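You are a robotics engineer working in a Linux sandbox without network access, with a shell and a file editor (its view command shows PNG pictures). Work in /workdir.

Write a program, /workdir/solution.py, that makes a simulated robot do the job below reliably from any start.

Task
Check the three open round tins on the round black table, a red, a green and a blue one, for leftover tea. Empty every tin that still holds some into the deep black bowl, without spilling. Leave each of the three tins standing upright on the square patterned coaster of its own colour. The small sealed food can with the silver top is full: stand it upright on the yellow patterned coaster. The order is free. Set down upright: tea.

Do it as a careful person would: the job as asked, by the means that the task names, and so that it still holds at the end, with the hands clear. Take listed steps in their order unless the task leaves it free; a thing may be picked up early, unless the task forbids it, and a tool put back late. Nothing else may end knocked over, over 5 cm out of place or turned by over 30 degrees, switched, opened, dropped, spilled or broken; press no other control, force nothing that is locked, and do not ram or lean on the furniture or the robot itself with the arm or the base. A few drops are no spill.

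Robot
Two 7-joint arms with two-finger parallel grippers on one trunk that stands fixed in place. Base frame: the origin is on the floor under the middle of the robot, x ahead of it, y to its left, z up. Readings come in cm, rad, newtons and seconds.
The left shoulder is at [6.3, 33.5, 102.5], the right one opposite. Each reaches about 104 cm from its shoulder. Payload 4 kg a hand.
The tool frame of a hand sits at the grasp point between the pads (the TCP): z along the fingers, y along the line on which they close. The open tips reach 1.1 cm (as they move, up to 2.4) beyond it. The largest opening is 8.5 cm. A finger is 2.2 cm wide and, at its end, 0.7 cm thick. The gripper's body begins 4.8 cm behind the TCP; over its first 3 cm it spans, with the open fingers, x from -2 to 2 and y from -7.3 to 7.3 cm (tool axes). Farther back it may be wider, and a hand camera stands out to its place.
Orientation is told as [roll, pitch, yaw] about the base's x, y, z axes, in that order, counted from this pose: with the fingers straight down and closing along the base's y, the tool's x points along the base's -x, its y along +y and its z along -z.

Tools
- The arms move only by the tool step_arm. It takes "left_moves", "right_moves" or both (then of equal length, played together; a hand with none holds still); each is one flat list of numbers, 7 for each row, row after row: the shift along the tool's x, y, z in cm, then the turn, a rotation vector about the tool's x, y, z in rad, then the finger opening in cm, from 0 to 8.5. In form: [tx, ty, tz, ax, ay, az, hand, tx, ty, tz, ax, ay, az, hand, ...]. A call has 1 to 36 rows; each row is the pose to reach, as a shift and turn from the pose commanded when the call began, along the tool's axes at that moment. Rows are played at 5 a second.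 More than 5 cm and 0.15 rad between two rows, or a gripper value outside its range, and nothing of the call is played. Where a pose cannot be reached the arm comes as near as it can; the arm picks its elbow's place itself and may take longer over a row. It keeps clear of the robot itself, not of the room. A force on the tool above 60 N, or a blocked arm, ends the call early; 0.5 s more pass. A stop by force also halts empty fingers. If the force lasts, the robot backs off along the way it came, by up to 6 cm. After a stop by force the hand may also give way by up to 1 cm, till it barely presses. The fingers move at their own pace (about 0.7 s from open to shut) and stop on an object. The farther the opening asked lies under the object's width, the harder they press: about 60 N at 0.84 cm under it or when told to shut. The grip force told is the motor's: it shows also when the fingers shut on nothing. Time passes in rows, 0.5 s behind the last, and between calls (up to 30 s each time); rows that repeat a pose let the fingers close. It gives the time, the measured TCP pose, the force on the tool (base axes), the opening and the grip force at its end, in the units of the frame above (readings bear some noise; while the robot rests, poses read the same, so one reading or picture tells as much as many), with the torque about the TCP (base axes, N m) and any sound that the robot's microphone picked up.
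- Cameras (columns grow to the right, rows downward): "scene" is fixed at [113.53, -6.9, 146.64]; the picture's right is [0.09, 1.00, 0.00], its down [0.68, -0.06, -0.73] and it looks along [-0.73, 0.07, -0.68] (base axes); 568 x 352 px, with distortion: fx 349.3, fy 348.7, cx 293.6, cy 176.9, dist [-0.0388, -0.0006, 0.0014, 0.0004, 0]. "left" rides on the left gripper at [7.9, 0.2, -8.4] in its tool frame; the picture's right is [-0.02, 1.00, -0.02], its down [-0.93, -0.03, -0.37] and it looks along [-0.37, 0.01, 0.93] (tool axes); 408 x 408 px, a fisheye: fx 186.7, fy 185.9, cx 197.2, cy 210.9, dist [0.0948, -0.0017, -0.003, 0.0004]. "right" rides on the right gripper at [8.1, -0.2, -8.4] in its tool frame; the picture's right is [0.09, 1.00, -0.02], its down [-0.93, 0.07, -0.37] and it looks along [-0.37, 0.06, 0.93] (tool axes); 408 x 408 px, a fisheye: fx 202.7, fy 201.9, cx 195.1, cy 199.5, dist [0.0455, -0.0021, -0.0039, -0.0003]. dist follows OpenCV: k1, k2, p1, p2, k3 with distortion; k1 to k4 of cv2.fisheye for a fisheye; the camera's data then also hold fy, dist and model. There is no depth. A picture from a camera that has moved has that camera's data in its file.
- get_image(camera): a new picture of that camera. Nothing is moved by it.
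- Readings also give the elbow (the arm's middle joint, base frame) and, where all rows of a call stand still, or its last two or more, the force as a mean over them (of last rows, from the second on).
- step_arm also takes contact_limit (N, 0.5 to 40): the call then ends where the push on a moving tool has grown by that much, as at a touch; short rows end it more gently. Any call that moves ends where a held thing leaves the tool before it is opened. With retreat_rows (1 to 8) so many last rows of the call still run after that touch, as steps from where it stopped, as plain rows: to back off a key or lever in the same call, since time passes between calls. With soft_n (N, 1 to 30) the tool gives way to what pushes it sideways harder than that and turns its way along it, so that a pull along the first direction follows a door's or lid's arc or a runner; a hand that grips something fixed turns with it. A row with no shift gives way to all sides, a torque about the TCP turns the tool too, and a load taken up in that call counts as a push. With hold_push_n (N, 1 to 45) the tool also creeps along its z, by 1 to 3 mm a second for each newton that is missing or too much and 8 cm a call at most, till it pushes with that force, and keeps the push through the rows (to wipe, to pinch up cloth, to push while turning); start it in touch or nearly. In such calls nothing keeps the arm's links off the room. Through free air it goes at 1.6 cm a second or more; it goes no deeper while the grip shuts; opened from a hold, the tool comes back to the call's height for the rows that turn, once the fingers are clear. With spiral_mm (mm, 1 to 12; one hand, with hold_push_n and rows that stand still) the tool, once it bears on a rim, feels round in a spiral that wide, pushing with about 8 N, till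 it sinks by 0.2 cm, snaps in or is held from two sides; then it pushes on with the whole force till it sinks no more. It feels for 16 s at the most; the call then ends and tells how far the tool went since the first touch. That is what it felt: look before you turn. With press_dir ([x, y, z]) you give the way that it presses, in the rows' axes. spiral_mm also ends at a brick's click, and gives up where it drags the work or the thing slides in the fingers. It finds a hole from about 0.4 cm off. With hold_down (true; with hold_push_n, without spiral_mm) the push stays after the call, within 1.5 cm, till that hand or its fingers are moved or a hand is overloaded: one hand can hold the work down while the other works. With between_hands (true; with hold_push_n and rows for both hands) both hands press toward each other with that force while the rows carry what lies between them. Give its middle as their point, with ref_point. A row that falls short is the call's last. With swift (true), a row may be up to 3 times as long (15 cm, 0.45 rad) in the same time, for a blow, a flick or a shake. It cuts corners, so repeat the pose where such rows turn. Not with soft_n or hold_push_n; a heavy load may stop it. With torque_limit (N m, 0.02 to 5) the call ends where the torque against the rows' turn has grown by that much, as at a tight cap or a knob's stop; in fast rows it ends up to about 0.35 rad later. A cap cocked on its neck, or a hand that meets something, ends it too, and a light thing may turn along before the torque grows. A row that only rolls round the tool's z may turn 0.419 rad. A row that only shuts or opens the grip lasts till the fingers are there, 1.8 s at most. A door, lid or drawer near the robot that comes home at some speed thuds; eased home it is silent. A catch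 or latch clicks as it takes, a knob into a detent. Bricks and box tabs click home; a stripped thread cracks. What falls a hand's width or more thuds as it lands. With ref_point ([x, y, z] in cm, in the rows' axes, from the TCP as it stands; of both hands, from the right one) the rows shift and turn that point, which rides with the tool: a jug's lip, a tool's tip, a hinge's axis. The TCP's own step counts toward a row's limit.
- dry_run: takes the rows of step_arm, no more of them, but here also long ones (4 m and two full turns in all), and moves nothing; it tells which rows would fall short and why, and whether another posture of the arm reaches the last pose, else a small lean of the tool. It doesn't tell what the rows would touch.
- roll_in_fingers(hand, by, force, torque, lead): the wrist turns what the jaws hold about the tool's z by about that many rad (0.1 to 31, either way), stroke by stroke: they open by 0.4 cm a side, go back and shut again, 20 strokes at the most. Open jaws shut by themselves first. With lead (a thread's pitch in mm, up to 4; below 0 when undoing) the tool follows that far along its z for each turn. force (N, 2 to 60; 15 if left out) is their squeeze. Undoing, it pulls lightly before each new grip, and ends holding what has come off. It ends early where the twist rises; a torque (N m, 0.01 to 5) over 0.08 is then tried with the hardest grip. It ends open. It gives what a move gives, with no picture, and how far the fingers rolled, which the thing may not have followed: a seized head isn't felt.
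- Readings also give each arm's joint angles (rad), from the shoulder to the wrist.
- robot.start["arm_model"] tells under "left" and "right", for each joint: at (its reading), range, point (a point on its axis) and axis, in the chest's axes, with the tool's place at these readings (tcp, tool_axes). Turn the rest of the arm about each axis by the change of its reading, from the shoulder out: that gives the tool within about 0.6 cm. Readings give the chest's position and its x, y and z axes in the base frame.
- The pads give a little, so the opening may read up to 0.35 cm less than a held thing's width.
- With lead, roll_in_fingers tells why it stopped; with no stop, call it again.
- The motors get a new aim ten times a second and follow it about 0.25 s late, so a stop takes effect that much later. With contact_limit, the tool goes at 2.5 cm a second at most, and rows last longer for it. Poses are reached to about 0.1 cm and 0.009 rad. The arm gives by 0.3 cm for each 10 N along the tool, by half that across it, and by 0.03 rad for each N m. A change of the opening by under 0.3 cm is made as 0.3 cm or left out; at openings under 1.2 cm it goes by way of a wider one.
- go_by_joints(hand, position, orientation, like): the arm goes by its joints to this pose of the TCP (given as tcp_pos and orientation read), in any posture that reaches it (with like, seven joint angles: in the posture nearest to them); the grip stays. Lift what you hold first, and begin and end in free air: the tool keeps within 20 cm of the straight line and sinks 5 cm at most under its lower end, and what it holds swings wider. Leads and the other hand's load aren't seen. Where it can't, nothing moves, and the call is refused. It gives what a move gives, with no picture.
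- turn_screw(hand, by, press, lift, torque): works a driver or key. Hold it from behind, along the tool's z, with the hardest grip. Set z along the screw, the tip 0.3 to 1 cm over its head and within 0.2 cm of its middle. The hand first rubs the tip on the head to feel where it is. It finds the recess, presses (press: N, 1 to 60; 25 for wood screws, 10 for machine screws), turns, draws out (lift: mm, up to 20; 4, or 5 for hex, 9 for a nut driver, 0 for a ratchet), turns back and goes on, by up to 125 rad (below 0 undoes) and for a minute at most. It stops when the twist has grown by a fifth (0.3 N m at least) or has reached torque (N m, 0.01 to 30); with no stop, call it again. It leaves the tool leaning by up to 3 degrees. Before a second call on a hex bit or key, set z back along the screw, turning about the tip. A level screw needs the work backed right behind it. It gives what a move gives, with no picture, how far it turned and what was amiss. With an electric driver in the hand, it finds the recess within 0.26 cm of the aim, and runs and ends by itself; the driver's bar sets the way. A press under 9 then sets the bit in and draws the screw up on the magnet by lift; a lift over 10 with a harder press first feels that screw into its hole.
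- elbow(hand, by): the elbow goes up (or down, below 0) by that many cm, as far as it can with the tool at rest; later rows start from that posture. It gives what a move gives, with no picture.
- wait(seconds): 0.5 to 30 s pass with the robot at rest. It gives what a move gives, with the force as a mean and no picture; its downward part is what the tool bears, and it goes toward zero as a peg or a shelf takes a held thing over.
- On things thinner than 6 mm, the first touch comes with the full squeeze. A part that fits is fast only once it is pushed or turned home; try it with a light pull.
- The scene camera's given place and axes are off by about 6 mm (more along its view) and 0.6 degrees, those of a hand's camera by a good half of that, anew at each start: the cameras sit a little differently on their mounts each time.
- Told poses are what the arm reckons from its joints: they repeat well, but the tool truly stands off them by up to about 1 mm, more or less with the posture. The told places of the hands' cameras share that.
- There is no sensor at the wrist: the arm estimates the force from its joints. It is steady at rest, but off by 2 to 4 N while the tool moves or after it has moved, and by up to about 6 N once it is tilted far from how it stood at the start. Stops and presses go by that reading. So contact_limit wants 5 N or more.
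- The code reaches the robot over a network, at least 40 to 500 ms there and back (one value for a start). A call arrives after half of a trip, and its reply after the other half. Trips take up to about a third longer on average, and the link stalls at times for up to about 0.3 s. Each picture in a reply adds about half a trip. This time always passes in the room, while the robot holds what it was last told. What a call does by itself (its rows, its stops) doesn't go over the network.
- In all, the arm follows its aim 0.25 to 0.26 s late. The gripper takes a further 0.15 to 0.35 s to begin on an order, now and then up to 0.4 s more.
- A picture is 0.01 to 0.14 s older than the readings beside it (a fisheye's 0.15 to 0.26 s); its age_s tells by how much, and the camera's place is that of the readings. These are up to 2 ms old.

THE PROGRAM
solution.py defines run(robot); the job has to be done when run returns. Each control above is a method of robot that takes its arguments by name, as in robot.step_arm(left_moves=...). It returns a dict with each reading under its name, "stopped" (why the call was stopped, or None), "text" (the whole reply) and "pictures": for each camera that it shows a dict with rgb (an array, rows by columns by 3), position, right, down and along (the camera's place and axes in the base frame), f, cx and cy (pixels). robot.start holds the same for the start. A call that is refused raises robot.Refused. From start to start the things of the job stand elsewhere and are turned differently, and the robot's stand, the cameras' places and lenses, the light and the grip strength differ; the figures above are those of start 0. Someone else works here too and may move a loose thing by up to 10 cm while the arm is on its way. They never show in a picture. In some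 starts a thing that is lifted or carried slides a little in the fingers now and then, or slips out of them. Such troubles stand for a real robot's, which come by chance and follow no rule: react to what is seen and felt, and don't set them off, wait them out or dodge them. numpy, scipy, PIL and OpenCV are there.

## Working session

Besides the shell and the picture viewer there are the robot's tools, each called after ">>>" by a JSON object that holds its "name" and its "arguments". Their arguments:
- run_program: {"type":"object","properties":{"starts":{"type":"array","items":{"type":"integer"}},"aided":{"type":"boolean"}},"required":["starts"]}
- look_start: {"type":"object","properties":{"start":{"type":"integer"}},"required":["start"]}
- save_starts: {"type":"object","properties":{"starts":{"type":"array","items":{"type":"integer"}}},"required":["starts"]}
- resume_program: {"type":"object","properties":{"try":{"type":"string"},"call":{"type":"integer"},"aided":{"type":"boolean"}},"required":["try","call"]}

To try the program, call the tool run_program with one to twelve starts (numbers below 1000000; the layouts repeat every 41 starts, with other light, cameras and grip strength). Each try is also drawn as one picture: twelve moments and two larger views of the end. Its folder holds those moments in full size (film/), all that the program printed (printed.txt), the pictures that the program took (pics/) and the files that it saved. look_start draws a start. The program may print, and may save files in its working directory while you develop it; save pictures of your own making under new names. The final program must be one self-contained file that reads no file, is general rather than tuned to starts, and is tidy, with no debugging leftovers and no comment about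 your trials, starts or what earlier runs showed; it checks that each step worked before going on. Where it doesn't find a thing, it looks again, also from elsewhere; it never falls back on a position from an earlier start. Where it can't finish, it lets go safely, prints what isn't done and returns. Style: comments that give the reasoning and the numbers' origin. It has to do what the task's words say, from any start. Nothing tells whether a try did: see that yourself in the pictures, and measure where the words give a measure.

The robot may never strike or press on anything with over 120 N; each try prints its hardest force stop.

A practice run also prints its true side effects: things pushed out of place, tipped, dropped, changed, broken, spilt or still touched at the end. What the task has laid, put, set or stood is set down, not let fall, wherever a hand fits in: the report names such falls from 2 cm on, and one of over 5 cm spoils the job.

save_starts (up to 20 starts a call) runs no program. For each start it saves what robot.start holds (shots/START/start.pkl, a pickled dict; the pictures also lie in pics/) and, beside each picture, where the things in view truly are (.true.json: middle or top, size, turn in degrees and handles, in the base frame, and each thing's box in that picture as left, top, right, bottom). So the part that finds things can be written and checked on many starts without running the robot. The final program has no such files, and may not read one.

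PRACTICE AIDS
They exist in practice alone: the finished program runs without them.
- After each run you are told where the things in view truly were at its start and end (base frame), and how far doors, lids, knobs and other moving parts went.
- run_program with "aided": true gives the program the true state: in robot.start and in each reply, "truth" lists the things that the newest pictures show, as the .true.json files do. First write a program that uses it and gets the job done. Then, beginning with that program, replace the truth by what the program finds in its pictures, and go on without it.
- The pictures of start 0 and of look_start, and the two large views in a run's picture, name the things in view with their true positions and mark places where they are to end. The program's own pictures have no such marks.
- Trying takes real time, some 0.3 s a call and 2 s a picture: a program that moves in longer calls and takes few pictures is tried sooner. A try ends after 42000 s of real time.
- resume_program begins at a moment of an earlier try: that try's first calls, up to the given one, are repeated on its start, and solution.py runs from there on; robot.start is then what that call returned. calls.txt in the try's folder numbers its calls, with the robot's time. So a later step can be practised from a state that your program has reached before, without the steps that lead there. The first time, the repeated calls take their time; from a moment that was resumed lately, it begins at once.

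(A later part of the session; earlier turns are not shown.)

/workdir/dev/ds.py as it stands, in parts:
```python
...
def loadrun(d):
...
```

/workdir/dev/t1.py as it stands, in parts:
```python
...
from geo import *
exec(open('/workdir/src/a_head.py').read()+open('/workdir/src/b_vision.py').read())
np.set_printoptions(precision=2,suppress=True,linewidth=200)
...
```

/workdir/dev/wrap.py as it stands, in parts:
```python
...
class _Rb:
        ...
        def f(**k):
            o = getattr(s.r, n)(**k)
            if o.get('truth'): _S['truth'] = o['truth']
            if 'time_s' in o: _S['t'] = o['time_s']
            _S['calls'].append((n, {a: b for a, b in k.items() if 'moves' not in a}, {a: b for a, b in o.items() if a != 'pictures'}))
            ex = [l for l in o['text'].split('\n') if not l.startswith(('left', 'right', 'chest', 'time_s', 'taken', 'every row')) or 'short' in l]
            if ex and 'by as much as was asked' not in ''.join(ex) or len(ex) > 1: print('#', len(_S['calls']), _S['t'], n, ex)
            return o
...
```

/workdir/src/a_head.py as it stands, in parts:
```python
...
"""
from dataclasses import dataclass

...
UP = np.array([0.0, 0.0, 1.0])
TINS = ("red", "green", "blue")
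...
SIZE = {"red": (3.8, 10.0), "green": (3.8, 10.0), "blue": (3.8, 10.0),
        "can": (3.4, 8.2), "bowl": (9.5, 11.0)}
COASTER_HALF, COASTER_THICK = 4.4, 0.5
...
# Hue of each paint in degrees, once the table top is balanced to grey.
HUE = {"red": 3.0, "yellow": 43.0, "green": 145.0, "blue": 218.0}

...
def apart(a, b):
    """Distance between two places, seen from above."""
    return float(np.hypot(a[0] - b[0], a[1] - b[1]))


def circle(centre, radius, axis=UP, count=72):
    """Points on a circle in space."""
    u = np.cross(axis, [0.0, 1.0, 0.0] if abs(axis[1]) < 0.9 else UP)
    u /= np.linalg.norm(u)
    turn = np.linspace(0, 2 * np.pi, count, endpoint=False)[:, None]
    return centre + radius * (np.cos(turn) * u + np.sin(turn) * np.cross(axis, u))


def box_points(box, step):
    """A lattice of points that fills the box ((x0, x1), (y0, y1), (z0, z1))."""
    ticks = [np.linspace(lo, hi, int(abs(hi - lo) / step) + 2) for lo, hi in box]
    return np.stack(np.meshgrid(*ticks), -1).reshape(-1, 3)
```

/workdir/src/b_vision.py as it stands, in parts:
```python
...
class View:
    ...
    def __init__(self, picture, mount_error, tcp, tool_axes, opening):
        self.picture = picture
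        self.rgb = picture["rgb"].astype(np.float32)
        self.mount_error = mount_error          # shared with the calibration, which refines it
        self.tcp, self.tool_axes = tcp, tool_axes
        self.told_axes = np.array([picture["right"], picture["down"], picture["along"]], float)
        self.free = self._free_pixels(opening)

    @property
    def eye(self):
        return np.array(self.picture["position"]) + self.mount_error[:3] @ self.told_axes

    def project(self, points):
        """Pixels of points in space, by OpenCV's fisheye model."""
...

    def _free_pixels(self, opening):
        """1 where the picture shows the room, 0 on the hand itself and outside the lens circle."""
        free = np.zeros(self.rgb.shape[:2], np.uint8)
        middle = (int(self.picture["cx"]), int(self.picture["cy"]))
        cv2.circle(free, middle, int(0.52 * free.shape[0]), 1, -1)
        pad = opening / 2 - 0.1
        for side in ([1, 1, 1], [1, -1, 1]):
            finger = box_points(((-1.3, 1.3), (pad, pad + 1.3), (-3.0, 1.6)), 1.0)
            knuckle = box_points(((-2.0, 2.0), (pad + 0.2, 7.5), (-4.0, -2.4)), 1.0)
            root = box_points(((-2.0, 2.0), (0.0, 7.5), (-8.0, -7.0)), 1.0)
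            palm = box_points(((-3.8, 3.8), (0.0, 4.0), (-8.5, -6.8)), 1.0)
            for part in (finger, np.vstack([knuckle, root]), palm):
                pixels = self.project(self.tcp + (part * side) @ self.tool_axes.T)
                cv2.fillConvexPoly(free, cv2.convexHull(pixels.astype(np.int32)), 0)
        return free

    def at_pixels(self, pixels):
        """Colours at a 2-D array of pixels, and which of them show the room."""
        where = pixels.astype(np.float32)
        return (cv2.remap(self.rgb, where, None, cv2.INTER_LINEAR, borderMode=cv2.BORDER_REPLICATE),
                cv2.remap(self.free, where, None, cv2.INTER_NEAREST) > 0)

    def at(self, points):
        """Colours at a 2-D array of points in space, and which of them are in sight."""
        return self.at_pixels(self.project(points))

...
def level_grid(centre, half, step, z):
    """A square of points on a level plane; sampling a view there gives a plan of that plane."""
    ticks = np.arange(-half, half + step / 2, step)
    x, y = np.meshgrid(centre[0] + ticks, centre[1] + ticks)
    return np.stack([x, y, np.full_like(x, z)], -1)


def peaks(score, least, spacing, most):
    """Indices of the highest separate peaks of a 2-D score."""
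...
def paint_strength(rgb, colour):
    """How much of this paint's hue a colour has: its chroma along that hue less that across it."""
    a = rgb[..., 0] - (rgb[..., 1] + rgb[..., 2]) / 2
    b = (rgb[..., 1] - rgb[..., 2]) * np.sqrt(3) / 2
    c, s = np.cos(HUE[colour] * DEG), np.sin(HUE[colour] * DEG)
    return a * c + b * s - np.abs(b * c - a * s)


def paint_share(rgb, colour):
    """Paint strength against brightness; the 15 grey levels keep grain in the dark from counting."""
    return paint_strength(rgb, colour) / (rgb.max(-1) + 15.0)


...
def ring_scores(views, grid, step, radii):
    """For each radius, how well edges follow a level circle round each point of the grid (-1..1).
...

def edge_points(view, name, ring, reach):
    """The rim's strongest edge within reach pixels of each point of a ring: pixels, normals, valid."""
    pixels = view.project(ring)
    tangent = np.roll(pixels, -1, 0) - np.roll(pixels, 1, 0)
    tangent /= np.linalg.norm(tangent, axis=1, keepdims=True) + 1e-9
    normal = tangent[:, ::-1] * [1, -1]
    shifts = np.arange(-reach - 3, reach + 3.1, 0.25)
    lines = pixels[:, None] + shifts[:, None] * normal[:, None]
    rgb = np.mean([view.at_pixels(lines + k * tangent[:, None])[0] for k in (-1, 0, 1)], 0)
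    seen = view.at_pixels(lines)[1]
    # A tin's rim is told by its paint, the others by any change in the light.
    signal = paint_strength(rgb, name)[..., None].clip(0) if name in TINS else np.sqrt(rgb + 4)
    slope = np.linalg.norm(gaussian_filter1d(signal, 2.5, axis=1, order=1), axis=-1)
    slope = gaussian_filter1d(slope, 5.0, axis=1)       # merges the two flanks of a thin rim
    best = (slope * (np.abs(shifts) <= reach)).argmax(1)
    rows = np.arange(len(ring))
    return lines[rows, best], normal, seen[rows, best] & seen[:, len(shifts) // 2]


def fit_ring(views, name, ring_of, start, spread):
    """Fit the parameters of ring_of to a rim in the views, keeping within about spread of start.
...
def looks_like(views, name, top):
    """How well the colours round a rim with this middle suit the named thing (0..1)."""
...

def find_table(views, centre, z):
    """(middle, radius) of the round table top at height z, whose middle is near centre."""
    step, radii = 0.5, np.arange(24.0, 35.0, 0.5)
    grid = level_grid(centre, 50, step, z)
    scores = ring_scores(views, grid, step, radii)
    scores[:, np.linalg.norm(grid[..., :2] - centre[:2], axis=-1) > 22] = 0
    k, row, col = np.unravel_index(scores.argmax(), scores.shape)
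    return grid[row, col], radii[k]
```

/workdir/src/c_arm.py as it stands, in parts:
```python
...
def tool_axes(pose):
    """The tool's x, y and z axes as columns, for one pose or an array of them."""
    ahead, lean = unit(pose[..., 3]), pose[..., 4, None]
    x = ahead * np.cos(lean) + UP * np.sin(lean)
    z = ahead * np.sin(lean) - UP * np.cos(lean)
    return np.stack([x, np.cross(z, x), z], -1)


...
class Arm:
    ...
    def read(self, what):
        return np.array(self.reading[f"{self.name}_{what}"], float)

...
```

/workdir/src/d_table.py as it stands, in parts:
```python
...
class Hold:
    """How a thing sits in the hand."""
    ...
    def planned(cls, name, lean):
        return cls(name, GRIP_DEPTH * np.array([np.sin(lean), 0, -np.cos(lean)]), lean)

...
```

View /workdir/view/m.png

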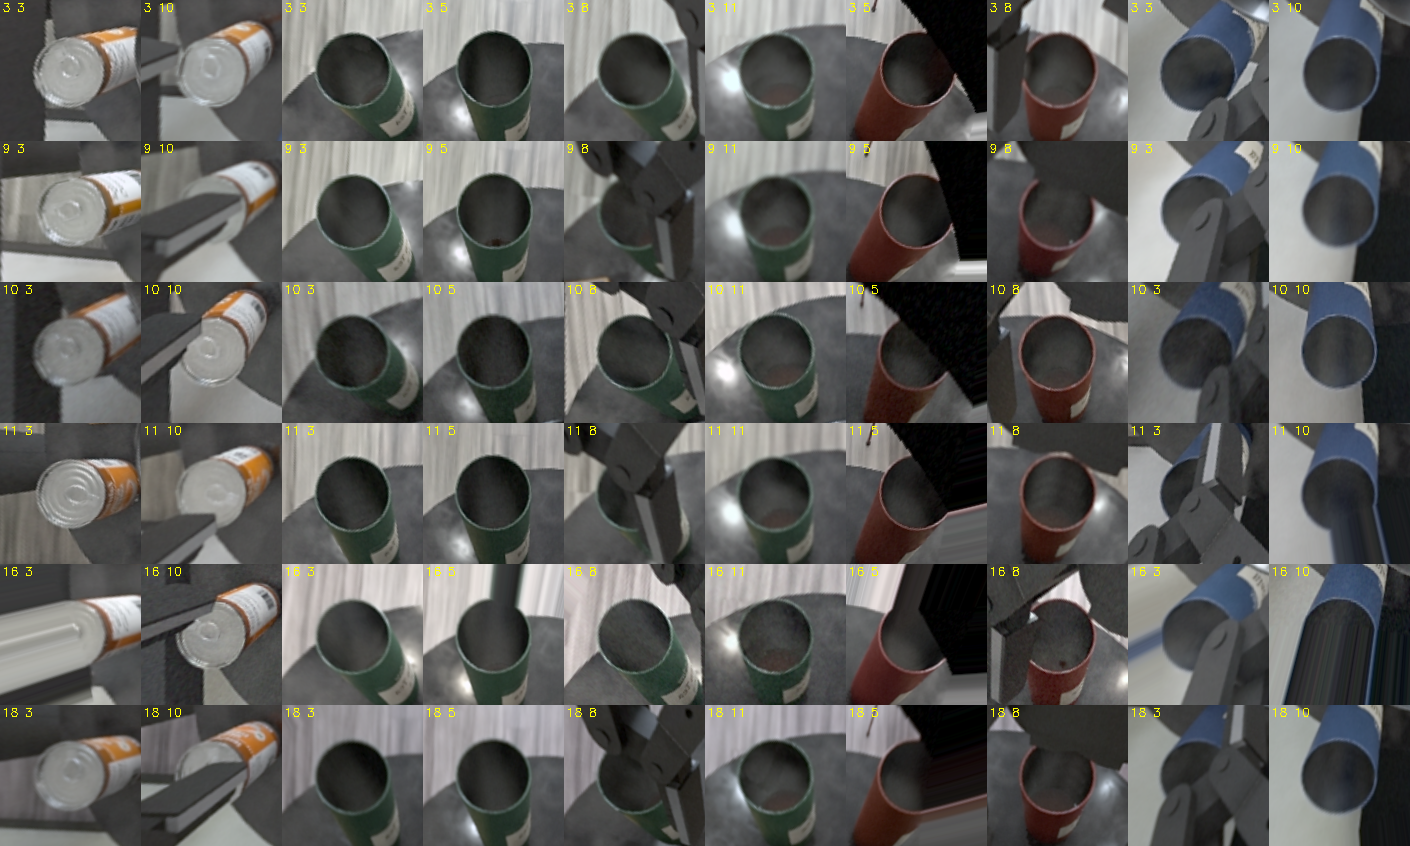

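```bash
cd /workdir; sed -i 's/"red": 3.0, "yellow": 43.0, "green": 145.0/"red": 5.0, "yellow": 43.0, "green": 138.0/' src/a_head.py; python3 - <<'E'
s=open('/workdir/src/b_vision.py').read()
s=s.replace('''        self.free = self._free_pixels(opening)
''','''        self.free = np.zeros(self.rgb.shape[:2], np.uint8)      # 1 where the picture shows the room
        cv2.circle(self.free, (int(picture["cx"]), int(picture["cy"])), int(0.52 * len(self.free)), 1, -1)
        self._hide_hand(opening)
''')
a=s.index('    def _free_pixels(');b=s.index('        pad = opening')
s=s[:a]+'''    def hide(self, points):
        """Disregard the part of the picture that the hull of these points covers."""
        cv2.fillConvexPoly(self.free, cv2.convexHull(self.project(points).round().astype(np.int32)), 0)

    def without(self, bodies):
        """The same view with the hull of each set of points hidden."""
        view = copy(self)
        view.free = self.free.copy()
        for points in bodies:
            view.hide(points)
        return view

    def from_tool(self, points):
        return self.tcp + points @ self.tool_axes.T

    def _hide_hand(self, opening):
'''+s[b:]
s=s.replace('''                pixels = self.project(self.tcp + (part * side) @ self.tool_axes.T)
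                cv2.fillConvexPoly(free, cv2.convexHull(pixels.astype(np.int32)), 0)
        return free
''','''                self.hide(self.from_tool(part * side))
''')
open('/workdir/src/b_vision.py','w').write(s)
s=open('/workdir/src/a_head.py').read().replace('from dataclasses','from copy import copy\nfrom dataclasses')
s=s.replace('def box_points(','''def cylinder(name, top, axis=UP, margin=0.0):
    """Points on the wall of the named thing."""
    radius, height = SIZE[name]
    return np.vstack([circle(top - depth * axis, radius + margin, axis, 20)
                      for depth in np.linspace(0, height, 8)])


def box_points(''')
open('/workdir/src/a_head.py','w').write(s)
E
cat > dev/t4.py <<'E'
exec(open('/workdir/dev/ds.py').read())
R=[]
for d in sys.argv[1:]:
    tb,vs,L=loadrun(d)
    for k,v0 in enumerate(vs):
        held=v0.r['name'] if v0.r['cmd']<8 else None
        if v0.tcp[2]<tb.z+13 or v0.r['pose'][4]<-.4: continue
        v=v0
        if held: h=Hold.planned(held,v.r['pose'][4]);v=v0.without([v0.from_tool(cylinder(held,h.top,h.axis,.5))])
        for name,top in v0.top.items():
            if name==held: continue
            radius,height=SIZE[name]
            step, rim = (0.3, radius - 0.3) if name == "bowl" else (0.2, radius - 0.05)
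            grid = level_grid(top, 13 + radius + 1, step, tb.z + height + 0.2)
            score = ring_scores([v], grid, step, [rim * k for k in (0.96, 1.0, 1.04)]).max(0)
            score[(np.linalg.norm(grid[..., :2] - top[:2], axis=-1) > 13)|(np.linalg.norm(grid[..., :2] - tb.middle[:2], axis=-1) > 27)] = 0
            c=[(score[i] * looks_like([v], name, grid[i]),score[i], i) for i in peaks(score, 0.15, 2 / step, 8)]
            vis=v.at(circle(top,rim)[None])[1].mean();o=[]
            for tr in (1,0):
                cc=[x for x in c if (apart(grid[x[2]],top)<1.2)==tr]
                if cc:
                    m,sc,i=max(cc);p,sup=fit_ring([v], name, lambda p: circle(p[:3], p[3]), [*grid[i], rim],np.array([1.0, 1.0, 0.3, 0.02 * radius]))
                    o+=[m,sc,sup,apart(p,top)]
                else: o+=[0,0,0,0]
            R.append((name,d,k,vis,apart(v.eye,top)/(v.eye[2]-top[2]),*o))
pickle.dump(R,open('/tmp/R.pkl','wb'))
for n in SIZE:
    A=np.array([r[3:] for r in R if r[0]==n]);g=(A[:,0]>.7)&(A[:,1]<1.2)
    print(n,len(A),g.sum(),'true merit',np.percentile(A[g,2],[0,5,50]),'sc',np.percentile(A[g,3],[0,5,50]),'sup',np.percentile(A[g,4],[0,5,50]),'err',np.percentile(A[g,5],[50,95,100]))
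    print('     false merit',np.percentile(A[:,6],[50,95,100]),'sc',np.percentile(A[:,7],[50,95,100]),'sup',np.percentile(A[:,8],[50,95,100]),'| hidden: merit',np.percentile(A[~g,6],[50,95,100]),'m*s',np.percentile((A[:,6]*A[:,8])[A[:,9]>1.5],[95,100]),'true m*s',np.percentile((A[:,2]*A[:,4])[g],[0,5]))
E
time python3 dev/t4.py runs/005_start{3,9,10,11,16,17,18}
```

```text
red 171 94 true merit [0.48 0.63 0.83] sc [0.61 0.75 0.84] sup [0.46 0.53 0.74] err [0.19 0.54 0.77]
     false merit [0.2  0.45 0.66] sc [0.4  0.63 0.66] sup [0.42 0.63 0.79] | hidden: merit [0.18 0.3  0.51] m*s [0.26 0.43] true m*s [0.23 0.41]
green 168 114 true merit [0.12 0.28 0.56] sc [0.34 0.69 0.81] sup [0.39 0.58 0.78] err [0.17 0.45 0.62]
     false merit [0.09 0.19 0.32] sc [0.35 0.46 0.59] sup [0.39 0.77 0.94] | hidden: merit [0.06 0.21 0.26] m*s [0.09 0.14] true m*s [0.05 0.22]
blue 175 123 true merit [0.45 0.62 0.78] sc [0.62 0.71 0.83] sup [0.5  0.64 0.82] err [0.18 0.53 0.86]
     false merit [0.18 0.27 0.37] sc [0.35 0.51 0.7 ] sup [0.39 0.92 0.99] | hidden: merit [0.14 0.27 0.32] m*s [0.11 0.14] true m*s [0.34 0.46]
can 172 89 true merit [0.51 0.67 0.79] sc [0.51 0.67 0.79] sup [0.54 0.62 0.81] err [0.24 0.56 0.99]
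     false merit [0.34 0.52 0.63] sc [0.41 0.6  0.68] sup [0.44 0.66 0.99] | hidden: merit [0.21 0.49 0.59] m*s [0.29 0.35] true m*s [0.28 0.43]
bowl 183 118 true merit [0.61 0.66 0.76] sc [0.64 0.68 0.78] sup [0.38 0.49 0.67] err [0.19 0.45 0.75]
     false merit [0.42 0.53 0.58] sc [0.43 0.54 0.6 ] sup [0.41 0.76 0.86] | hidden: merit [0.33 0.49 0.58] m*s [0.2  0.26] true m*s [0.29 0.38]
real	0m50.270s
user	0m50.286s
sys	0m0.172s
```

```bash
cd /workdir; python3 - <<'E'
s=open('/workdir/src/b_vision.py').read()
a=s.index('def edge_points(');b=s.index('def find_table(')
s=s[:a]+'''def rim_profiles(view, ring, reach):
    """Colours along short lines that cross a ring outward, reach pixels to either side.

    Gives the lines' pixels, the shifts along them, the colours, and which lines are in sight.
    """
    pixels = view.project(ring)
    tangent = np.roll(pixels, -1, 0) - np.roll(pixels, 1, 0)
    tangent /= np.linalg.norm(tangent, axis=1, keepdims=True) + 1e-9
    normal = tangent[:, ::-1] * [1, -1]
    normal *= np.sign(((pixels - pixels.mean(0)) * normal).sum())
    shifts = np.arange(-reach, reach + 0.1, 0.25)
    lines = pixels[:, None] + shifts[:, None] * normal[:, None]
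    rgb = np.mean([view.at_pixels(lines + k * tangent[:, None])[0] for k in range(-2, 3)], 0)
    return lines, shifts, rgb, view.at_pixels(lines)[1][:, np.abs(shifts) <= 2].all(1)


def edge_points(view, name, ring, reach):
    """The rim's strongest edge within reach pixels of each point of a ring: pixels, normals, valid."""
    lines, shifts, rgb, seen = rim_profiles(view, ring, reach + 3)
    # A tin's rim is told by its paint and by the light, the others by the light alone.
    signal = np.sqrt(rgb + 4)
    if name in TINS:
        signal = np.dstack([signal, 0.5 * paint_strength(rgb, name).clip(0)])
    slope = np.linalg.norm(gaussian_filter1d(signal, 2.5, axis=1, order=1), axis=-1)
    slope = gaussian_filter1d(slope, 5.0, axis=1)       # merges the two flanks of a thin rim
    best = (slope * (np.abs(shifts) <= reach)).argmax(1)
    return lines[np.arange(len(ring)), best], (lines[:, -1] - lines[:, 0]) / np.ptp(shifts), seen


def fit_ring(views, name, ring_of, start, spread):
    """The parameters, within about spread of start, with which ring_of lies on a rim in the views."""
    p = start = np.array(start, float)
    for reach in (6, 4, 3):
        edges = [edge_points(view, name, ring_of(p), reach) for view in views]

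        def misses(p):
            ring = ring_of(p)
            off = [((view.project(ring) - pixels) * normal).sum(1)[seen]
                   for view, (pixels, normal, seen) in zip(views, edges)]
            # The pull toward the start is split into small parts, which the robust loss leaves whole.
            return np.concatenate([*off, np.repeat((p - start) / spread / 4, 16)])

        p = least_squares(misses, p, loss="cauchy", f_scale=0.8, x_scale=spread, max_nfev=20).x
    return p


def rim_evidence(views, name, top, radius, axis=UP):
    """The share of this ring that looks like the rim of the named thing, and the share in sight."""
    ring = circle(top, radius, axis)
    good, in_sight = 0.0, 0.0
    for view in views:
        _, shifts, rgb, seen = rim_profiles(view, ring, 6)
        rgb = gaussian_filter1d(rgb, 2.0, axis=1)
        on, inside, outside = np.abs(shifts) <= 2, shifts <= -4.5, shifts >= 4.5
        mouth, mouth_seen = view.at(np.array([circle(top, radius * k, axis) for k in (0.3, 0.55, 0.8)]))
        light = rgb.mean(-1)
        if name in TINS:
            # Painted rim, bare inside.
            paint = paint_strength(rgb, name)
            peak = paint[:, on].max(1)
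            marked = peak - paint[:, inside].mean(1).clip(0) > np.maximum(2.0, 0.4 * peak)
            suits = paint_share(mouth, name) < 0.33
        elif name == "can":
            # A pale, plain lid that ends here.
            change = np.abs(rgb[:, outside | on] - rgb[:, inside].mean(1, keepdims=True)).max((1, 2))
            marked = (rgb[:, inside].mean(1).min(-1) > 50) & (change > 0.3 * light[:, inside].mean(1))
            suits = (mouth.min(-1) > 50) & (np.ptp(mouth, axis=-1) < 0.25 * mouth.max(-1))
        else:
            # The rounded lip catches more light than the black wall inside it.
            marked = light[:, on].max(1) > 1.3 * light[:, shifts <= -3].min(1) + 3
            suits = mouth.max(-1) < 130
        if mouth_seen.any():
            good += (marked & seen).mean() * suits[mouth_seen].mean() ** 2
            in_sight += seen.mean()
    return good / max(in_sight, 0.3), in_sight / len(views)


def rim_radius(name):
    """Radius of the middle of the rim: the bowl's wall is 6 mm thick, the tins' about 1 mm."""
    return SIZE[name][0] - (0.3 if name == "bowl" else 0.05)


def find_upright(views, name, centre, half, table_z):
    """(evidence, middle of the top) of the likeliest place within half of centre where it stands."""
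    radius, step = rim_radius(name), 0.3 if name == "bowl" else 0.2
    grid = level_grid(centre, half + radius + 1, step, table_z + SIZE[name][1] + COASTER_THICK / 2)
    score = ring_scores(views, grid, step, [radius * k for k in (0.96, 1.0, 1.04)]).max(0)
    score[np.linalg.norm(grid[..., :2] - centre[:2], axis=-1) > half] = 0
    found = [(0.0, 0.0, centre)]
    for i in peaks(score, 0.3, 2 / step, 8):
        if score[i] > found[0][0] and rim_evidence(views, name, grid[i], radius)[0] > 0.2:
            p = fit_ring(views, name, lambda p: circle(p[:3], p[3]), [*grid[i], radius],
                         np.array([1.0, 1.0, 0.3, 0.02 * radius]))
            evidence, in_sight = rim_evidence(views, name, p[:3], p[3])
            evidence *= min(1.0, in_sight * len(views) / 0.55)      # a short arc proves little
            found = sorted(found + [(evidence * score[i], evidence, p[:3])], key=lambda f: -f[0])
    return found[0][1:]


'''+s[b:]
open('/workdir/src/b_vision.py','w').write(s)
E
cat > dev/t4.py <<'E'
exec(open('/workdir/dev/ds.py').read())
R=[];pk=peaks
for d in sys.argv[1:]:
    tb,vs,L=loadrun(d)
    for k,v0 in enumerate(vs):
        held=v0.r['name'] if v0.r['cmd']<8 else None
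        if v0.tcp[2]<tb.z+11 or v0.r['pose'][4]<-.4: continue
        v=v0
        if held: h=Hold.planned(held,v.r['pose'][4]);v=v0.without([v0.from_tool(cylinder(held,h.top,h.axis,.5))])
        for name,top in v0.top.items():
            if name==held: continue
            vis=v.at(circle(top,rim_radius(name))[None])[1].mean()
            peaks=pk
            e,p=find_upright([v],name,top,12,tb.z)
            def peaks(score,least,sp,most):
                n=len(score)/2; return [i for i in pk(score,least,sp,most) if np.hypot(i[0]-n,i[1]-n)>sp*1.2]
            e2,p2=find_upright([v],name,top,12,tb.z)
            if apart(p2,top)<1.5 or apart(p2,tb.middle)>27: e2=0
            R.append((name,d,k,vis,apart(v.eye,top)/(v.eye[2]-top[2]),e,apart(p,top),e2,v.eye[2]-top[2]))
for n in SIZE:
    Q=[r for r in R if r[0]==n];A=np.array([r[3:] for r in Q]);g=(A[:,0]>.6)&(A[:,1]<1.2);o=g&(A[:,1]<.5)&(A[:,5]<26)
    print(n,len(A),g.sum(),'true',np.percentile(A[g,2],[0,5,50]),'err',np.percentile(A[g,3],[50,95,100]),'over',o.sum(),np.percentile(A[o,2],[0,5,50]),np.percentile(A[o,3],[50,95,100]),'false',np.percentile(A[:,4],[50,95,99,100]))
    print('    ',[(Q[i][1][-7:],Q[i][2]) for i in np.argsort(A[:,2]+9*~g)[:3]],[(Q[i][1][-7:],Q[i][2]) for i in np.argsort(-A[:,4])[:3]])
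E
time python3 dev/t4.py runs/005_start{3,9,10,11,16,17,18}
```

```text
red 171 98 true [0.68 0.85 1.  ] err [0.13 0.44 0.61] over 11 [1. 1. 1.] [0.18 0.31 0.31] false [0.4  0.85 0.95 1.  ]
     [('_start9', 1), ('start16', 4), ('start18', 8)] [('_start3', 7), ('_start3', 1), ('start18', 7)]
green 168 116 true [0.36 0.59 0.93] err [0.16 0.42 0.48] over 12 [0.86 0.87 1.  ] [0.21 0.24 0.25] false [0.   0.3  0.43 0.56]
     [('start10', 9), ('start17', 9), ('start11', 49)] [('start10', 1), ('_start9', 0), ('_start3', 9)]
blue 175 125 true [0.82 0.9  1.  ] err [0.15 0.52 0.93] over 18 [0.99 1.   1.  ] [0.15 0.34 0.43] false [0.   0.39 0.53 0.68]
     [('start11', 38), ('start18', 5), ('start18', 11)] [('start17', 19), ('start17', 0), ('start18', 9)]
can 172 97 true [0.66 0.85 1.  ] err [0.27 0.62 1.05] over 17 [0.96 0.98 1.  ] [0.13 0.22 0.23] false [0.36 0.79 0.87 0.92]
     [('start10', 10), ('_start9', 8), ('start10', 11)] [('_start3', 20), ('_start3', 24), ('_start9', 5)]
bowl 183 138 true [0.67 0.74 0.93] err [0.19 0.5  0.79] over 42 [0.82 0.83 0.95] [0.19 0.39 0.59] false [0.37 0.58 0.66 0.85]
     [('_start3', 13), ('start11', 43), ('start16', 28)] [('_start9', 0), ('_start3', 20), ('_start3', 24)]
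real	1m17.606s
user	1m17.286s
sys	0m0.504s
```

```bash
cd /workdir && cat build.sh && wc -l src/*.py dev/*.py && cat src/a_head.py src/b_vision.py
```

```text
#!/bin/bash
cd /workdir; cat src/[a-z]_*.py > solution.py
for w in "$@"; do cat dev/$w.py >> solution.py; done
python3 -c "import ast;ast.parse(open('solution.py').read())"
   61 src/a_head.py
  305 src/b_vision.py
  228 src/c_arm.py
  178 src/d_table.py
  100 src/e_job.py
   22 dev/ds.py
   32 dev/geo.py
    9 dev/jl.py
   12 dev/mont.py
    9 dev/pm.py
   19 dev/t1.py
   18 dev/t2.py
   11 dev/t3.py
   23 dev/t4.py
   59 dev/wrap.py
 1086 total
"""Empty the tea tins into the bowl, then stand the tins and the food can on their coasters.

Lengths are in cm, angles in rad, places in the base frame unless a name says otherwise.
"""
from copy import copy
from dataclasses import dataclass

import cv2
import numpy as np
from scipy.ndimage import gaussian_filter1d
from scipy.optimize import least_squares
from scipy.spatial.transform import Rotation
from scipy.special import ndtr

DEG = np.pi / 180
UP = np.array([0.0, 0.0, 1.0])

TINS = ("red", "green", "blue")
COASTER_OF = {"red": "red", "green": "green", "blue": "blue", "can": "yellow"}

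# Nominal (radius, height) of the round things. The fits allow for some percent more or less.
SIZE = {"red": (3.8, 10.0), "green": (3.8, 10.0), "blue": (3.8, 10.0),
        "can": (3.4, 8.2), "bowl": (9.5, 11.0)}
COASTER_HALF, COASTER_THICK = 4.4, 0.5
# Half diagonals of a coaster's nested diamonds: centre spot, inner field, dark band, cream band.
DIAMONDS = (1.03, 2.18, 3.0, 3.87)
# Hue of each paint in degrees, once the table top is balanced to grey.
HUE = {"red": 5.0, "yellow": 43.0, "green": 138.0, "blue": 218.0}


def unit(heading):
    """The level unit vector with this heading."""
    return np.stack([np.cos(heading), np.sin(heading), np.zeros_like(heading)], -1)


def apart(a, b):
    """Distance between two places, seen from above."""
    return float(np.hypot(a[0] - b[0], a[1] - b[1]))


def circle(centre, radius, axis=UP, count=72):
    """Points on a circle in space."""
    u = np.cross(axis, [0.0, 1.0, 0.0] if abs(axis[1]) < 0.9 else UP)
    u /= np.linalg.norm(u)
    turn = np.linspace(0, 2 * np.pi, count, endpoint=False)[:, None]
    return centre + radius * (np.cos(turn) * u + np.sin(turn) * np.cross(axis, u))


def cylinder(name, top, axis=UP, margin=0.0):
    """Points on the wall of the named thing."""
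    radius, height = SIZE[name]
    return np.vstack([circle(top - depth * axis, radius + margin, axis, 20)
                      for depth in np.linspace(0, height, 8)])


def box_points(box, step):
    """A lattice of points that fills the box ((x0, x1), (y0, y1), (z0, z1))."""
    ticks = [np.linspace(lo, hi, int(abs(hi - lo) / step) + 2) for lo, hi in box]
    return np.stack(np.meshgrid(*ticks), -1).reshape(-1, 3)


# ------------------------------------------------------------------------------- pictures

class View:
    """One picture of a hand camera, with the means to sample it at points in space."""

    def __init__(self, picture, mount_error, tcp, tool_axes, opening):
        self.picture = picture
        self.rgb = picture["rgb"].astype(np.float32)
        self.mount_error = mount_error          # shared with the calibration, which refines it
        self.tcp, self.tool_axes = tcp, tool_axes
        self.told_axes = np.array([picture["right"], picture["down"], picture["along"]], float)
        self.free = np.zeros(self.rgb.shape[:2], np.uint8)      # 1 where the picture shows the room
        cv2.circle(self.free, (int(picture["cx"]), int(picture["cy"])), int(0.52 * len(self.free)), 1, -1)
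        self._hide_hand(opening)

    @property
    def eye(self):
        return np.array(self.picture["position"]) + self.mount_error[:3] @ self.told_axes

    def project(self, points):
        """Pixels of points in space, by OpenCV's fisheye model."""
        axes = Rotation.from_rotvec(self.mount_error[3:]).as_matrix() @ self.told_axes
        q = (points - self.eye) @ axes.T
        off_axis = np.hypot(q[..., 0], q[..., 1]) + 1e-9
        angle = np.minimum(np.arctan2(off_axis, q[..., 2]), 1.6)    # farther out is off the picture
        pic = self.picture
        bent = angle * np.polyval([*pic["dist"][::-1], 1.0], angle ** 2) / off_axis
        return np.stack([pic["cx"] + pic["f"] * bent * q[..., 0],
                         pic["cy"] + pic["fy"] * bent * q[..., 1]], -1)

    def hide(self, points):
        """Disregard the part of the picture that the hull of these points covers."""
        cv2.fillConvexPoly(self.free, cv2.convexHull(self.project(points).round().astype(np.int32)), 0)

    def without(self, bodies):
        """The same view with the hull of each set of points hidden."""
        view = copy(self)
        view.free = self.free.copy()
        for points in bodies:
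            view.hide(points)
        return view

    def from_tool(self, points):
        return self.tcp + points @ self.tool_axes.T

    def _hide_hand(self, opening):
        pad = opening / 2 - 0.1
        for side in ([1, 1, 1], [1, -1, 1]):
            finger = box_points(((-1.3, 1.3), (pad, pad + 1.3), (-3.0, 1.6)), 1.0)
            knuckle = box_points(((-2.0, 2.0), (pad + 0.2, 7.5), (-4.0, -2.4)), 1.0)
            root = box_points(((-2.0, 2.0), (0.0, 7.5), (-8.0, -7.0)), 1.0)
            palm = box_points(((-3.8, 3.8), (0.0, 4.0), (-8.5, -6.8)), 1.0)
            for part in (finger, np.vstack([knuckle, root]), palm):
                self.hide(self.from_tool(part * side))

    def at_pixels(self, pixels):
        """Colours at a 2-D array of pixels, and which of them show the room."""
        where = pixels.astype(np.float32)
        return (cv2.remap(self.rgb, where, None, cv2.INTER_LINEAR, borderMode=cv2.BORDER_REPLICATE),
                cv2.remap(self.free, where, None, cv2.INTER_NEAREST) > 0)

    def at(self, points):
        """Colours at a 2-D array of points in space, and which of them are in sight."""
        return self.at_pixels(self.project(points))

    def balance(self, grey_points):
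        """Take the colour cast out, given points of which most lie on something grey."""
        rgb, seen = self.at(grey_points)
        if seen.sum() > 50:
            rgb = rgb[seen] + 1.0
            self.rgb /= np.median(rgb / rgb.mean(1, keepdims=True), 0)


def level_grid(centre, half, step, z):
    """A square of points on a level plane; sampling a view there gives a plan of that plane."""
    ticks = np.arange(-half, half + step / 2, step)
    x, y = np.meshgrid(centre[0] + ticks, centre[1] + ticks)
    return np.stack([x, y, np.full_like(x, z)], -1)


def peaks(score, least, spacing, most):
    """Indices of the highest separate peaks of a 2-D score."""
    score = score.astype(np.float32)
    found = []
    while len(found) < most and score.max() > least:
        row, col = np.unravel_index(score.argmax(), score.shape)
        found.append((row, col))
        cv2.circle(score, (int(col), int(row)), int(spacing), -1.0, -1)
    return found


def paint_strength(rgb, colour):
    """How much of this paint's hue a colour has: its chroma along that hue less that across it."""
    a = rgb[..., 0] - (rgb[..., 1] + rgb[..., 2]) / 2
    b = (rgb[..., 1] - rgb[..., 2]) * np.sqrt(3) / 2
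    c, s = np.cos(HUE[colour] * DEG), np.sin(HUE[colour] * DEG)
    return a * c + b * s - np.abs(b * c - a * s)


def paint_share(rgb, colour):
    """Paint strength against brightness; the 15 grey levels keep grain in the dark from counting."""
    return paint_strength(rgb, colour) / (rgb.max(-1) + 15.0)


# ------------------------------------------------------------------------------- coasters

def diamond_layers(dx, dy, turn, scale=1.0, blur=0.25):
    """How much of each point is field, centre spot, dark band and cream band."""
    u = dx * np.cos(turn) + dy * np.sin(turn)
    v = dy * np.cos(turn) - dx * np.sin(turn)
    across, along = np.abs(u + v), np.abs(u - v)
    soft = blur * np.sqrt(2)
    spot, inner, dark, cream = (ndtr((scale * r - across) / soft) * ndtr((scale * r - along) / soft)
                                for r in DIAMONDS)
    return np.stack([1 - cream + inner - spot, spot, dark - inner, cream - dark], -1)


def coaster_candidates(view, centre, half, z):
    """(match, place, turn) wherever the plane at z shows a cream diamond round a dark one."""
    step = 0.25
    grid = level_grid(centre, half, step, z)
    rgb, seen = view.at(grid)
    pale = rgb.min(-1) * seen                   # only cream is bright in all three channels
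    patch = level_grid((0, 0), 4.0, step, 0)
    turns = np.arange(0, 90, 6) * DEG
    matches = []
    for turn in turns:
        layers = diamond_layers(patch[..., 0], patch[..., 1], turn, blur=0.15)
        weight = layers[..., 2] + layers[..., 3]
        weight /= weight.sum()
        shape = layers[..., 3] - (weight * layers[..., 3]).sum()
        shape /= np.sqrt((weight * shape ** 2).sum())
        variance = cv2.filter2D(pale ** 2, -1, weight) - cv2.filter2D(pale, -1, weight) ** 2
        matches.append(cv2.filter2D(pale, -1, weight * shape) / np.sqrt(np.abs(variance) + 25))
    matches = np.array(matches)
    best = matches.max(0)
    return [(best[i], grid[i], turns[matches[:, i[0], i[1]].argmax()])
            for i in peaks(best, 0.55, 6 / step, 6)]


def find_coasters(view, centre, half, z):
    """{colour: middle} of the coasters whose pattern is in full view on the plane at z."""
    found = {}
    for _, place, turn in coaster_candidates(view, centre, half, z):
        offsets = level_grid((0, 0), 3.6, 0.15, 0) @ Rotation.from_euler("z", turn).as_matrix().T
        rgb, seen = view.at(place + offsets)
        if seen.mean() < 0.9:
            continue
        rgb, offsets = rgb[seen].astype(float), offsets[seen]

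        def paint_in(p):
            layers = diamond_layers(offsets[:, 0] - p[0], offsets[:, 1] - p[1], *p[2:])
            paints = np.linalg.lstsq(layers, rgb, rcond=None)[0]
            return (layers @ paints - rgb).ravel(), paints

        fit = least_squares(lambda p: paint_in(p)[0], [0, 0, turn, 1, 0.25], max_nfev=12, xtol=1e-3,
                            bounds=([-1, -1, turn - 0.3, 0.85, 0.05], [1, 1, turn + 0.3, 1.15, 0.6]))
        misfit, paints = paint_in(fit.x)
        explained = 1 - (misfit ** 2).mean() / rgb.var(0).mean()
        colour = max(HUE, key=lambda c: paint_share(paints[0], c))
        # A partly hidden pattern fits badly, and its middle would be off.
        if explained > 0.85 and paint_share(paints[0], colour) > 0.1:
            found.setdefault(colour, place + [fit.x[0], fit.x[1], 0])
    return found


# ------------------------------------------------------------------------------- round things

def ring_scores(views, grid, step, radii):
    """For each radius, how well edges follow a level circle round each point of the grid (-1..1).

    Only the edges' direction counts, not their contrast, so that the black bowl on the black
    table scores like the bright can. Doubled angles make both flanks of a thin rim add up.
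    """
    cos2, sin2, cover = 0.0, 0.0, 0.0
    for view in views:
        rgb, seen = view.at(grid)
        smooth = cv2.GaussianBlur(np.sqrt(rgb + 4), (0, 0), 0.8)    # the root evens out the grain
        gy, gx = np.gradient(smooth, axis=(0, 1))
        xx, yy, xy = (gx * gx).sum(-1), (gy * gy).sum(-1), (gx * gy).sum(-1)
        weight = seen / (xx + yy + 0.02)
        cos2, sin2 = cos2 + (xx - yy) * weight, sin2 + 2 * xy * weight
        cover = cover + seen.astype(np.float32)
    scores = []
    for radius in radii:
        patch = level_grid((0, 0), step * (int(radius / step) + 4), step, 0)
        angle = np.arctan2(patch[..., 1], patch[..., 0])
        ring = np.exp(-0.5 * ((np.linalg.norm(patch, axis=-1) - radius) / step) ** 2)
        ring /= ring.sum()
        along = (cv2.filter2D(cos2, -1, ring * np.cos(2 * angle), borderType=cv2.BORDER_CONSTANT)
                 + cv2.filter2D(sin2, -1, ring * np.sin(2 * angle), borderType=cv2.BORDER_CONSTANT))
        in_sight = cv2.filter2D(cover, -1, ring, borderType=cv2.BORDER_CONSTANT)
        scores.append(along / np.maximum(in_sight, 0.7 * len(views)))
    return np.array(scores)


def rim_profiles(view, ring, reach):
    """Colours along short lines that cross a ring outward, reach pixels to either side.

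    Gives the lines' pixels, the shifts along them, the colours, and which lines are in sight.
    """
    pixels = view.project(ring)
    tangent = np.roll(pixels, -1, 0) - np.roll(pixels, 1, 0)
    tangent /= np.linalg.norm(tangent, axis=1, keepdims=True) + 1e-9
    normal = tangent[:, ::-1] * [1, -1]
    normal *= np.sign(((pixels - pixels.mean(0)) * normal).sum())
    shifts = np.arange(-reach, reach + 0.1, 0.25)
    lines = pixels[:, None] + shifts[:, None] * normal[:, None]
    rgb = np.mean([view.at_pixels(lines + k * tangent[:, None])[0] for k in range(-2, 3)], 0)
    return lines, shifts, rgb, view.at_pixels(lines)[1][:, np.abs(shifts) <= 2].all(1)


def edge_points(view, name, ring, reach):
    """The rim's strongest edge within reach pixels of each point of a ring: pixels, normals, valid."""
    lines, shifts, rgb, seen = rim_profiles(view, ring, reach + 3)
    # A tin's rim is told by its paint and by the light, the others by the light alone.
    signal = np.sqrt(rgb + 4)
    if name in TINS:
        signal = np.dstack([signal, 0.5 * paint_strength(rgb, name).clip(0)])
    slope = np.linalg.norm(gaussian_filter1d(signal, 2.5, axis=1, order=1), axis=-1)
    slope = gaussian_filter1d(slope, 5.0, axis=1)       # merges the two flanks of a thin rim
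    best = (slope * (np.abs(shifts) <= reach)).argmax(1)
    return lines[np.arange(len(ring)), best], (lines[:, -1] - lines[:, 0]) / np.ptp(shifts), seen


def fit_ring(views, name, ring_of, start, spread):
    """The parameters, within about spread of start, with which ring_of lies on a rim in the views."""
    p = start = np.array(start, float)
    for reach in (6, 4, 3):
        edges = [edge_points(view, name, ring_of(p), reach) for view in views]

        def misses(p):
            ring = ring_of(p)
            off = [((view.project(ring) - pixels) * normal).sum(1)[seen]
                   for view, (pixels, normal, seen) in zip(views, edges)]
            # The pull toward the start is split into small parts, which the robust loss leaves whole.
            return np.concatenate([*off, np.repeat((p - start) / spread / 4, 16)])

        p = least_squares(misses, p, loss="cauchy", f_scale=0.8, x_scale=spread, max_nfev=20).x
    return p


def rim_evidence(views, name, top, radius, axis=UP):
    """The share of this ring that looks like the rim of the named thing, and the share in sight."""
    ring = circle(top, radius, axis)
    good, in_sight = 0.0, 0.0
    for view in views:
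        _, shifts, rgb, seen = rim_profiles(view, ring, 6)
        rgb = gaussian_filter1d(rgb, 2.0, axis=1)
        on, inside, outside = np.abs(shifts) <= 2, shifts <= -4.5, shifts >= 4.5
        mouth, mouth_seen = view.at(np.array([circle(top, radius * k, axis) for k in (0.3, 0.55, 0.8)]))
        light = rgb.mean(-1)
        if name in TINS:
            # Painted rim, bare inside.
            paint = paint_strength(rgb, name)
            peak = paint[:, on].max(1)
            marked = peak - paint[:, inside].mean(1).clip(0) > np.maximum(2.0, 0.4 * peak)
            suits = paint_share(mouth, name) < 0.33
        elif name == "can":
            # A pale, plain lid that ends here.
            change = np.abs(rgb[:, outside | on] - rgb[:, inside].mean(1, keepdims=True)).max((1, 2))
            marked = (rgb[:, inside].mean(1).min(-1) > 50) & (change > 0.3 * light[:, inside].mean(1))
            suits = (mouth.min(-1) > 50) & (np.ptp(mouth, axis=-1) < 0.25 * mouth.max(-1))
        else:
            # The rounded lip catches more light than the black wall inside it.
            marked = light[:, on].max(1) > 1.3 * light[:, shifts <= -3].min(1) + 3
            suits = mouth.max(-1) < 130
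        if mouth_seen.any():
            good += (marked & seen).mean() * suits[mouth_seen].mean() ** 2
            in_sight += seen.mean()
    return good / max(in_sight, 0.3), in_sight / len(views)


def rim_radius(name):
    """Radius of the middle of the rim: the bowl's wall is 6 mm thick, the tins' about 1 mm."""
    return SIZE[name][0] - (0.3 if name == "bowl" else 0.05)


def find_upright(views, name, centre, half, table_z):
    """(evidence, middle of the top) of the likeliest place within half of centre where it stands."""
    radius, step = rim_radius(name), 0.3 if name == "bowl" else 0.2
    grid = level_grid(centre, half + radius + 1, step, table_z + SIZE[name][1] + COASTER_THICK / 2)
    score = ring_scores(views, grid, step, [radius * k for k in (0.96, 1.0, 1.04)]).max(0)
    score[np.linalg.norm(grid[..., :2] - centre[:2], axis=-1) > half] = 0
    found = [(0.0, 0.0, centre)]
    for i in peaks(score, 0.3, 2 / step, 8):
        if score[i] > found[0][0] and rim_evidence(views, name, grid[i], radius)[0] > 0.2:
            p = fit_ring(views, name, lambda p: circle(p[:3], p[3]), [*grid[i], radius],
                         np.array([1.0, 1.0, 0.3, 0.02 * radius]))
            evidence, in_sight = rim_evidence(views, name, p[:3], p[3])
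            evidence *= min(1.0, in_sight * len(views) / 0.55)      # a short arc proves little
            found = sorted(found + [(evidence * score[i], evidence, p[:3])], key=lambda f: -f[0])
    return found[0][1:]


def find_table(views, centre, z):
    """(middle, radius) of the round table top at height z, whose middle is near centre."""
    step, radii = 0.5, np.arange(24.0, 35.0, 0.5)
    grid = level_grid(centre, 50, step, z)
    scores = ring_scores(views, grid, step, radii)
    scores[:, np.linalg.norm(grid[..., :2] - centre[:2], axis=-1) > 22] = 0
    k, row, col = np.unravel_index(scores.argmax(), scores.shape)
    return grid[row, col], radii[k]
```

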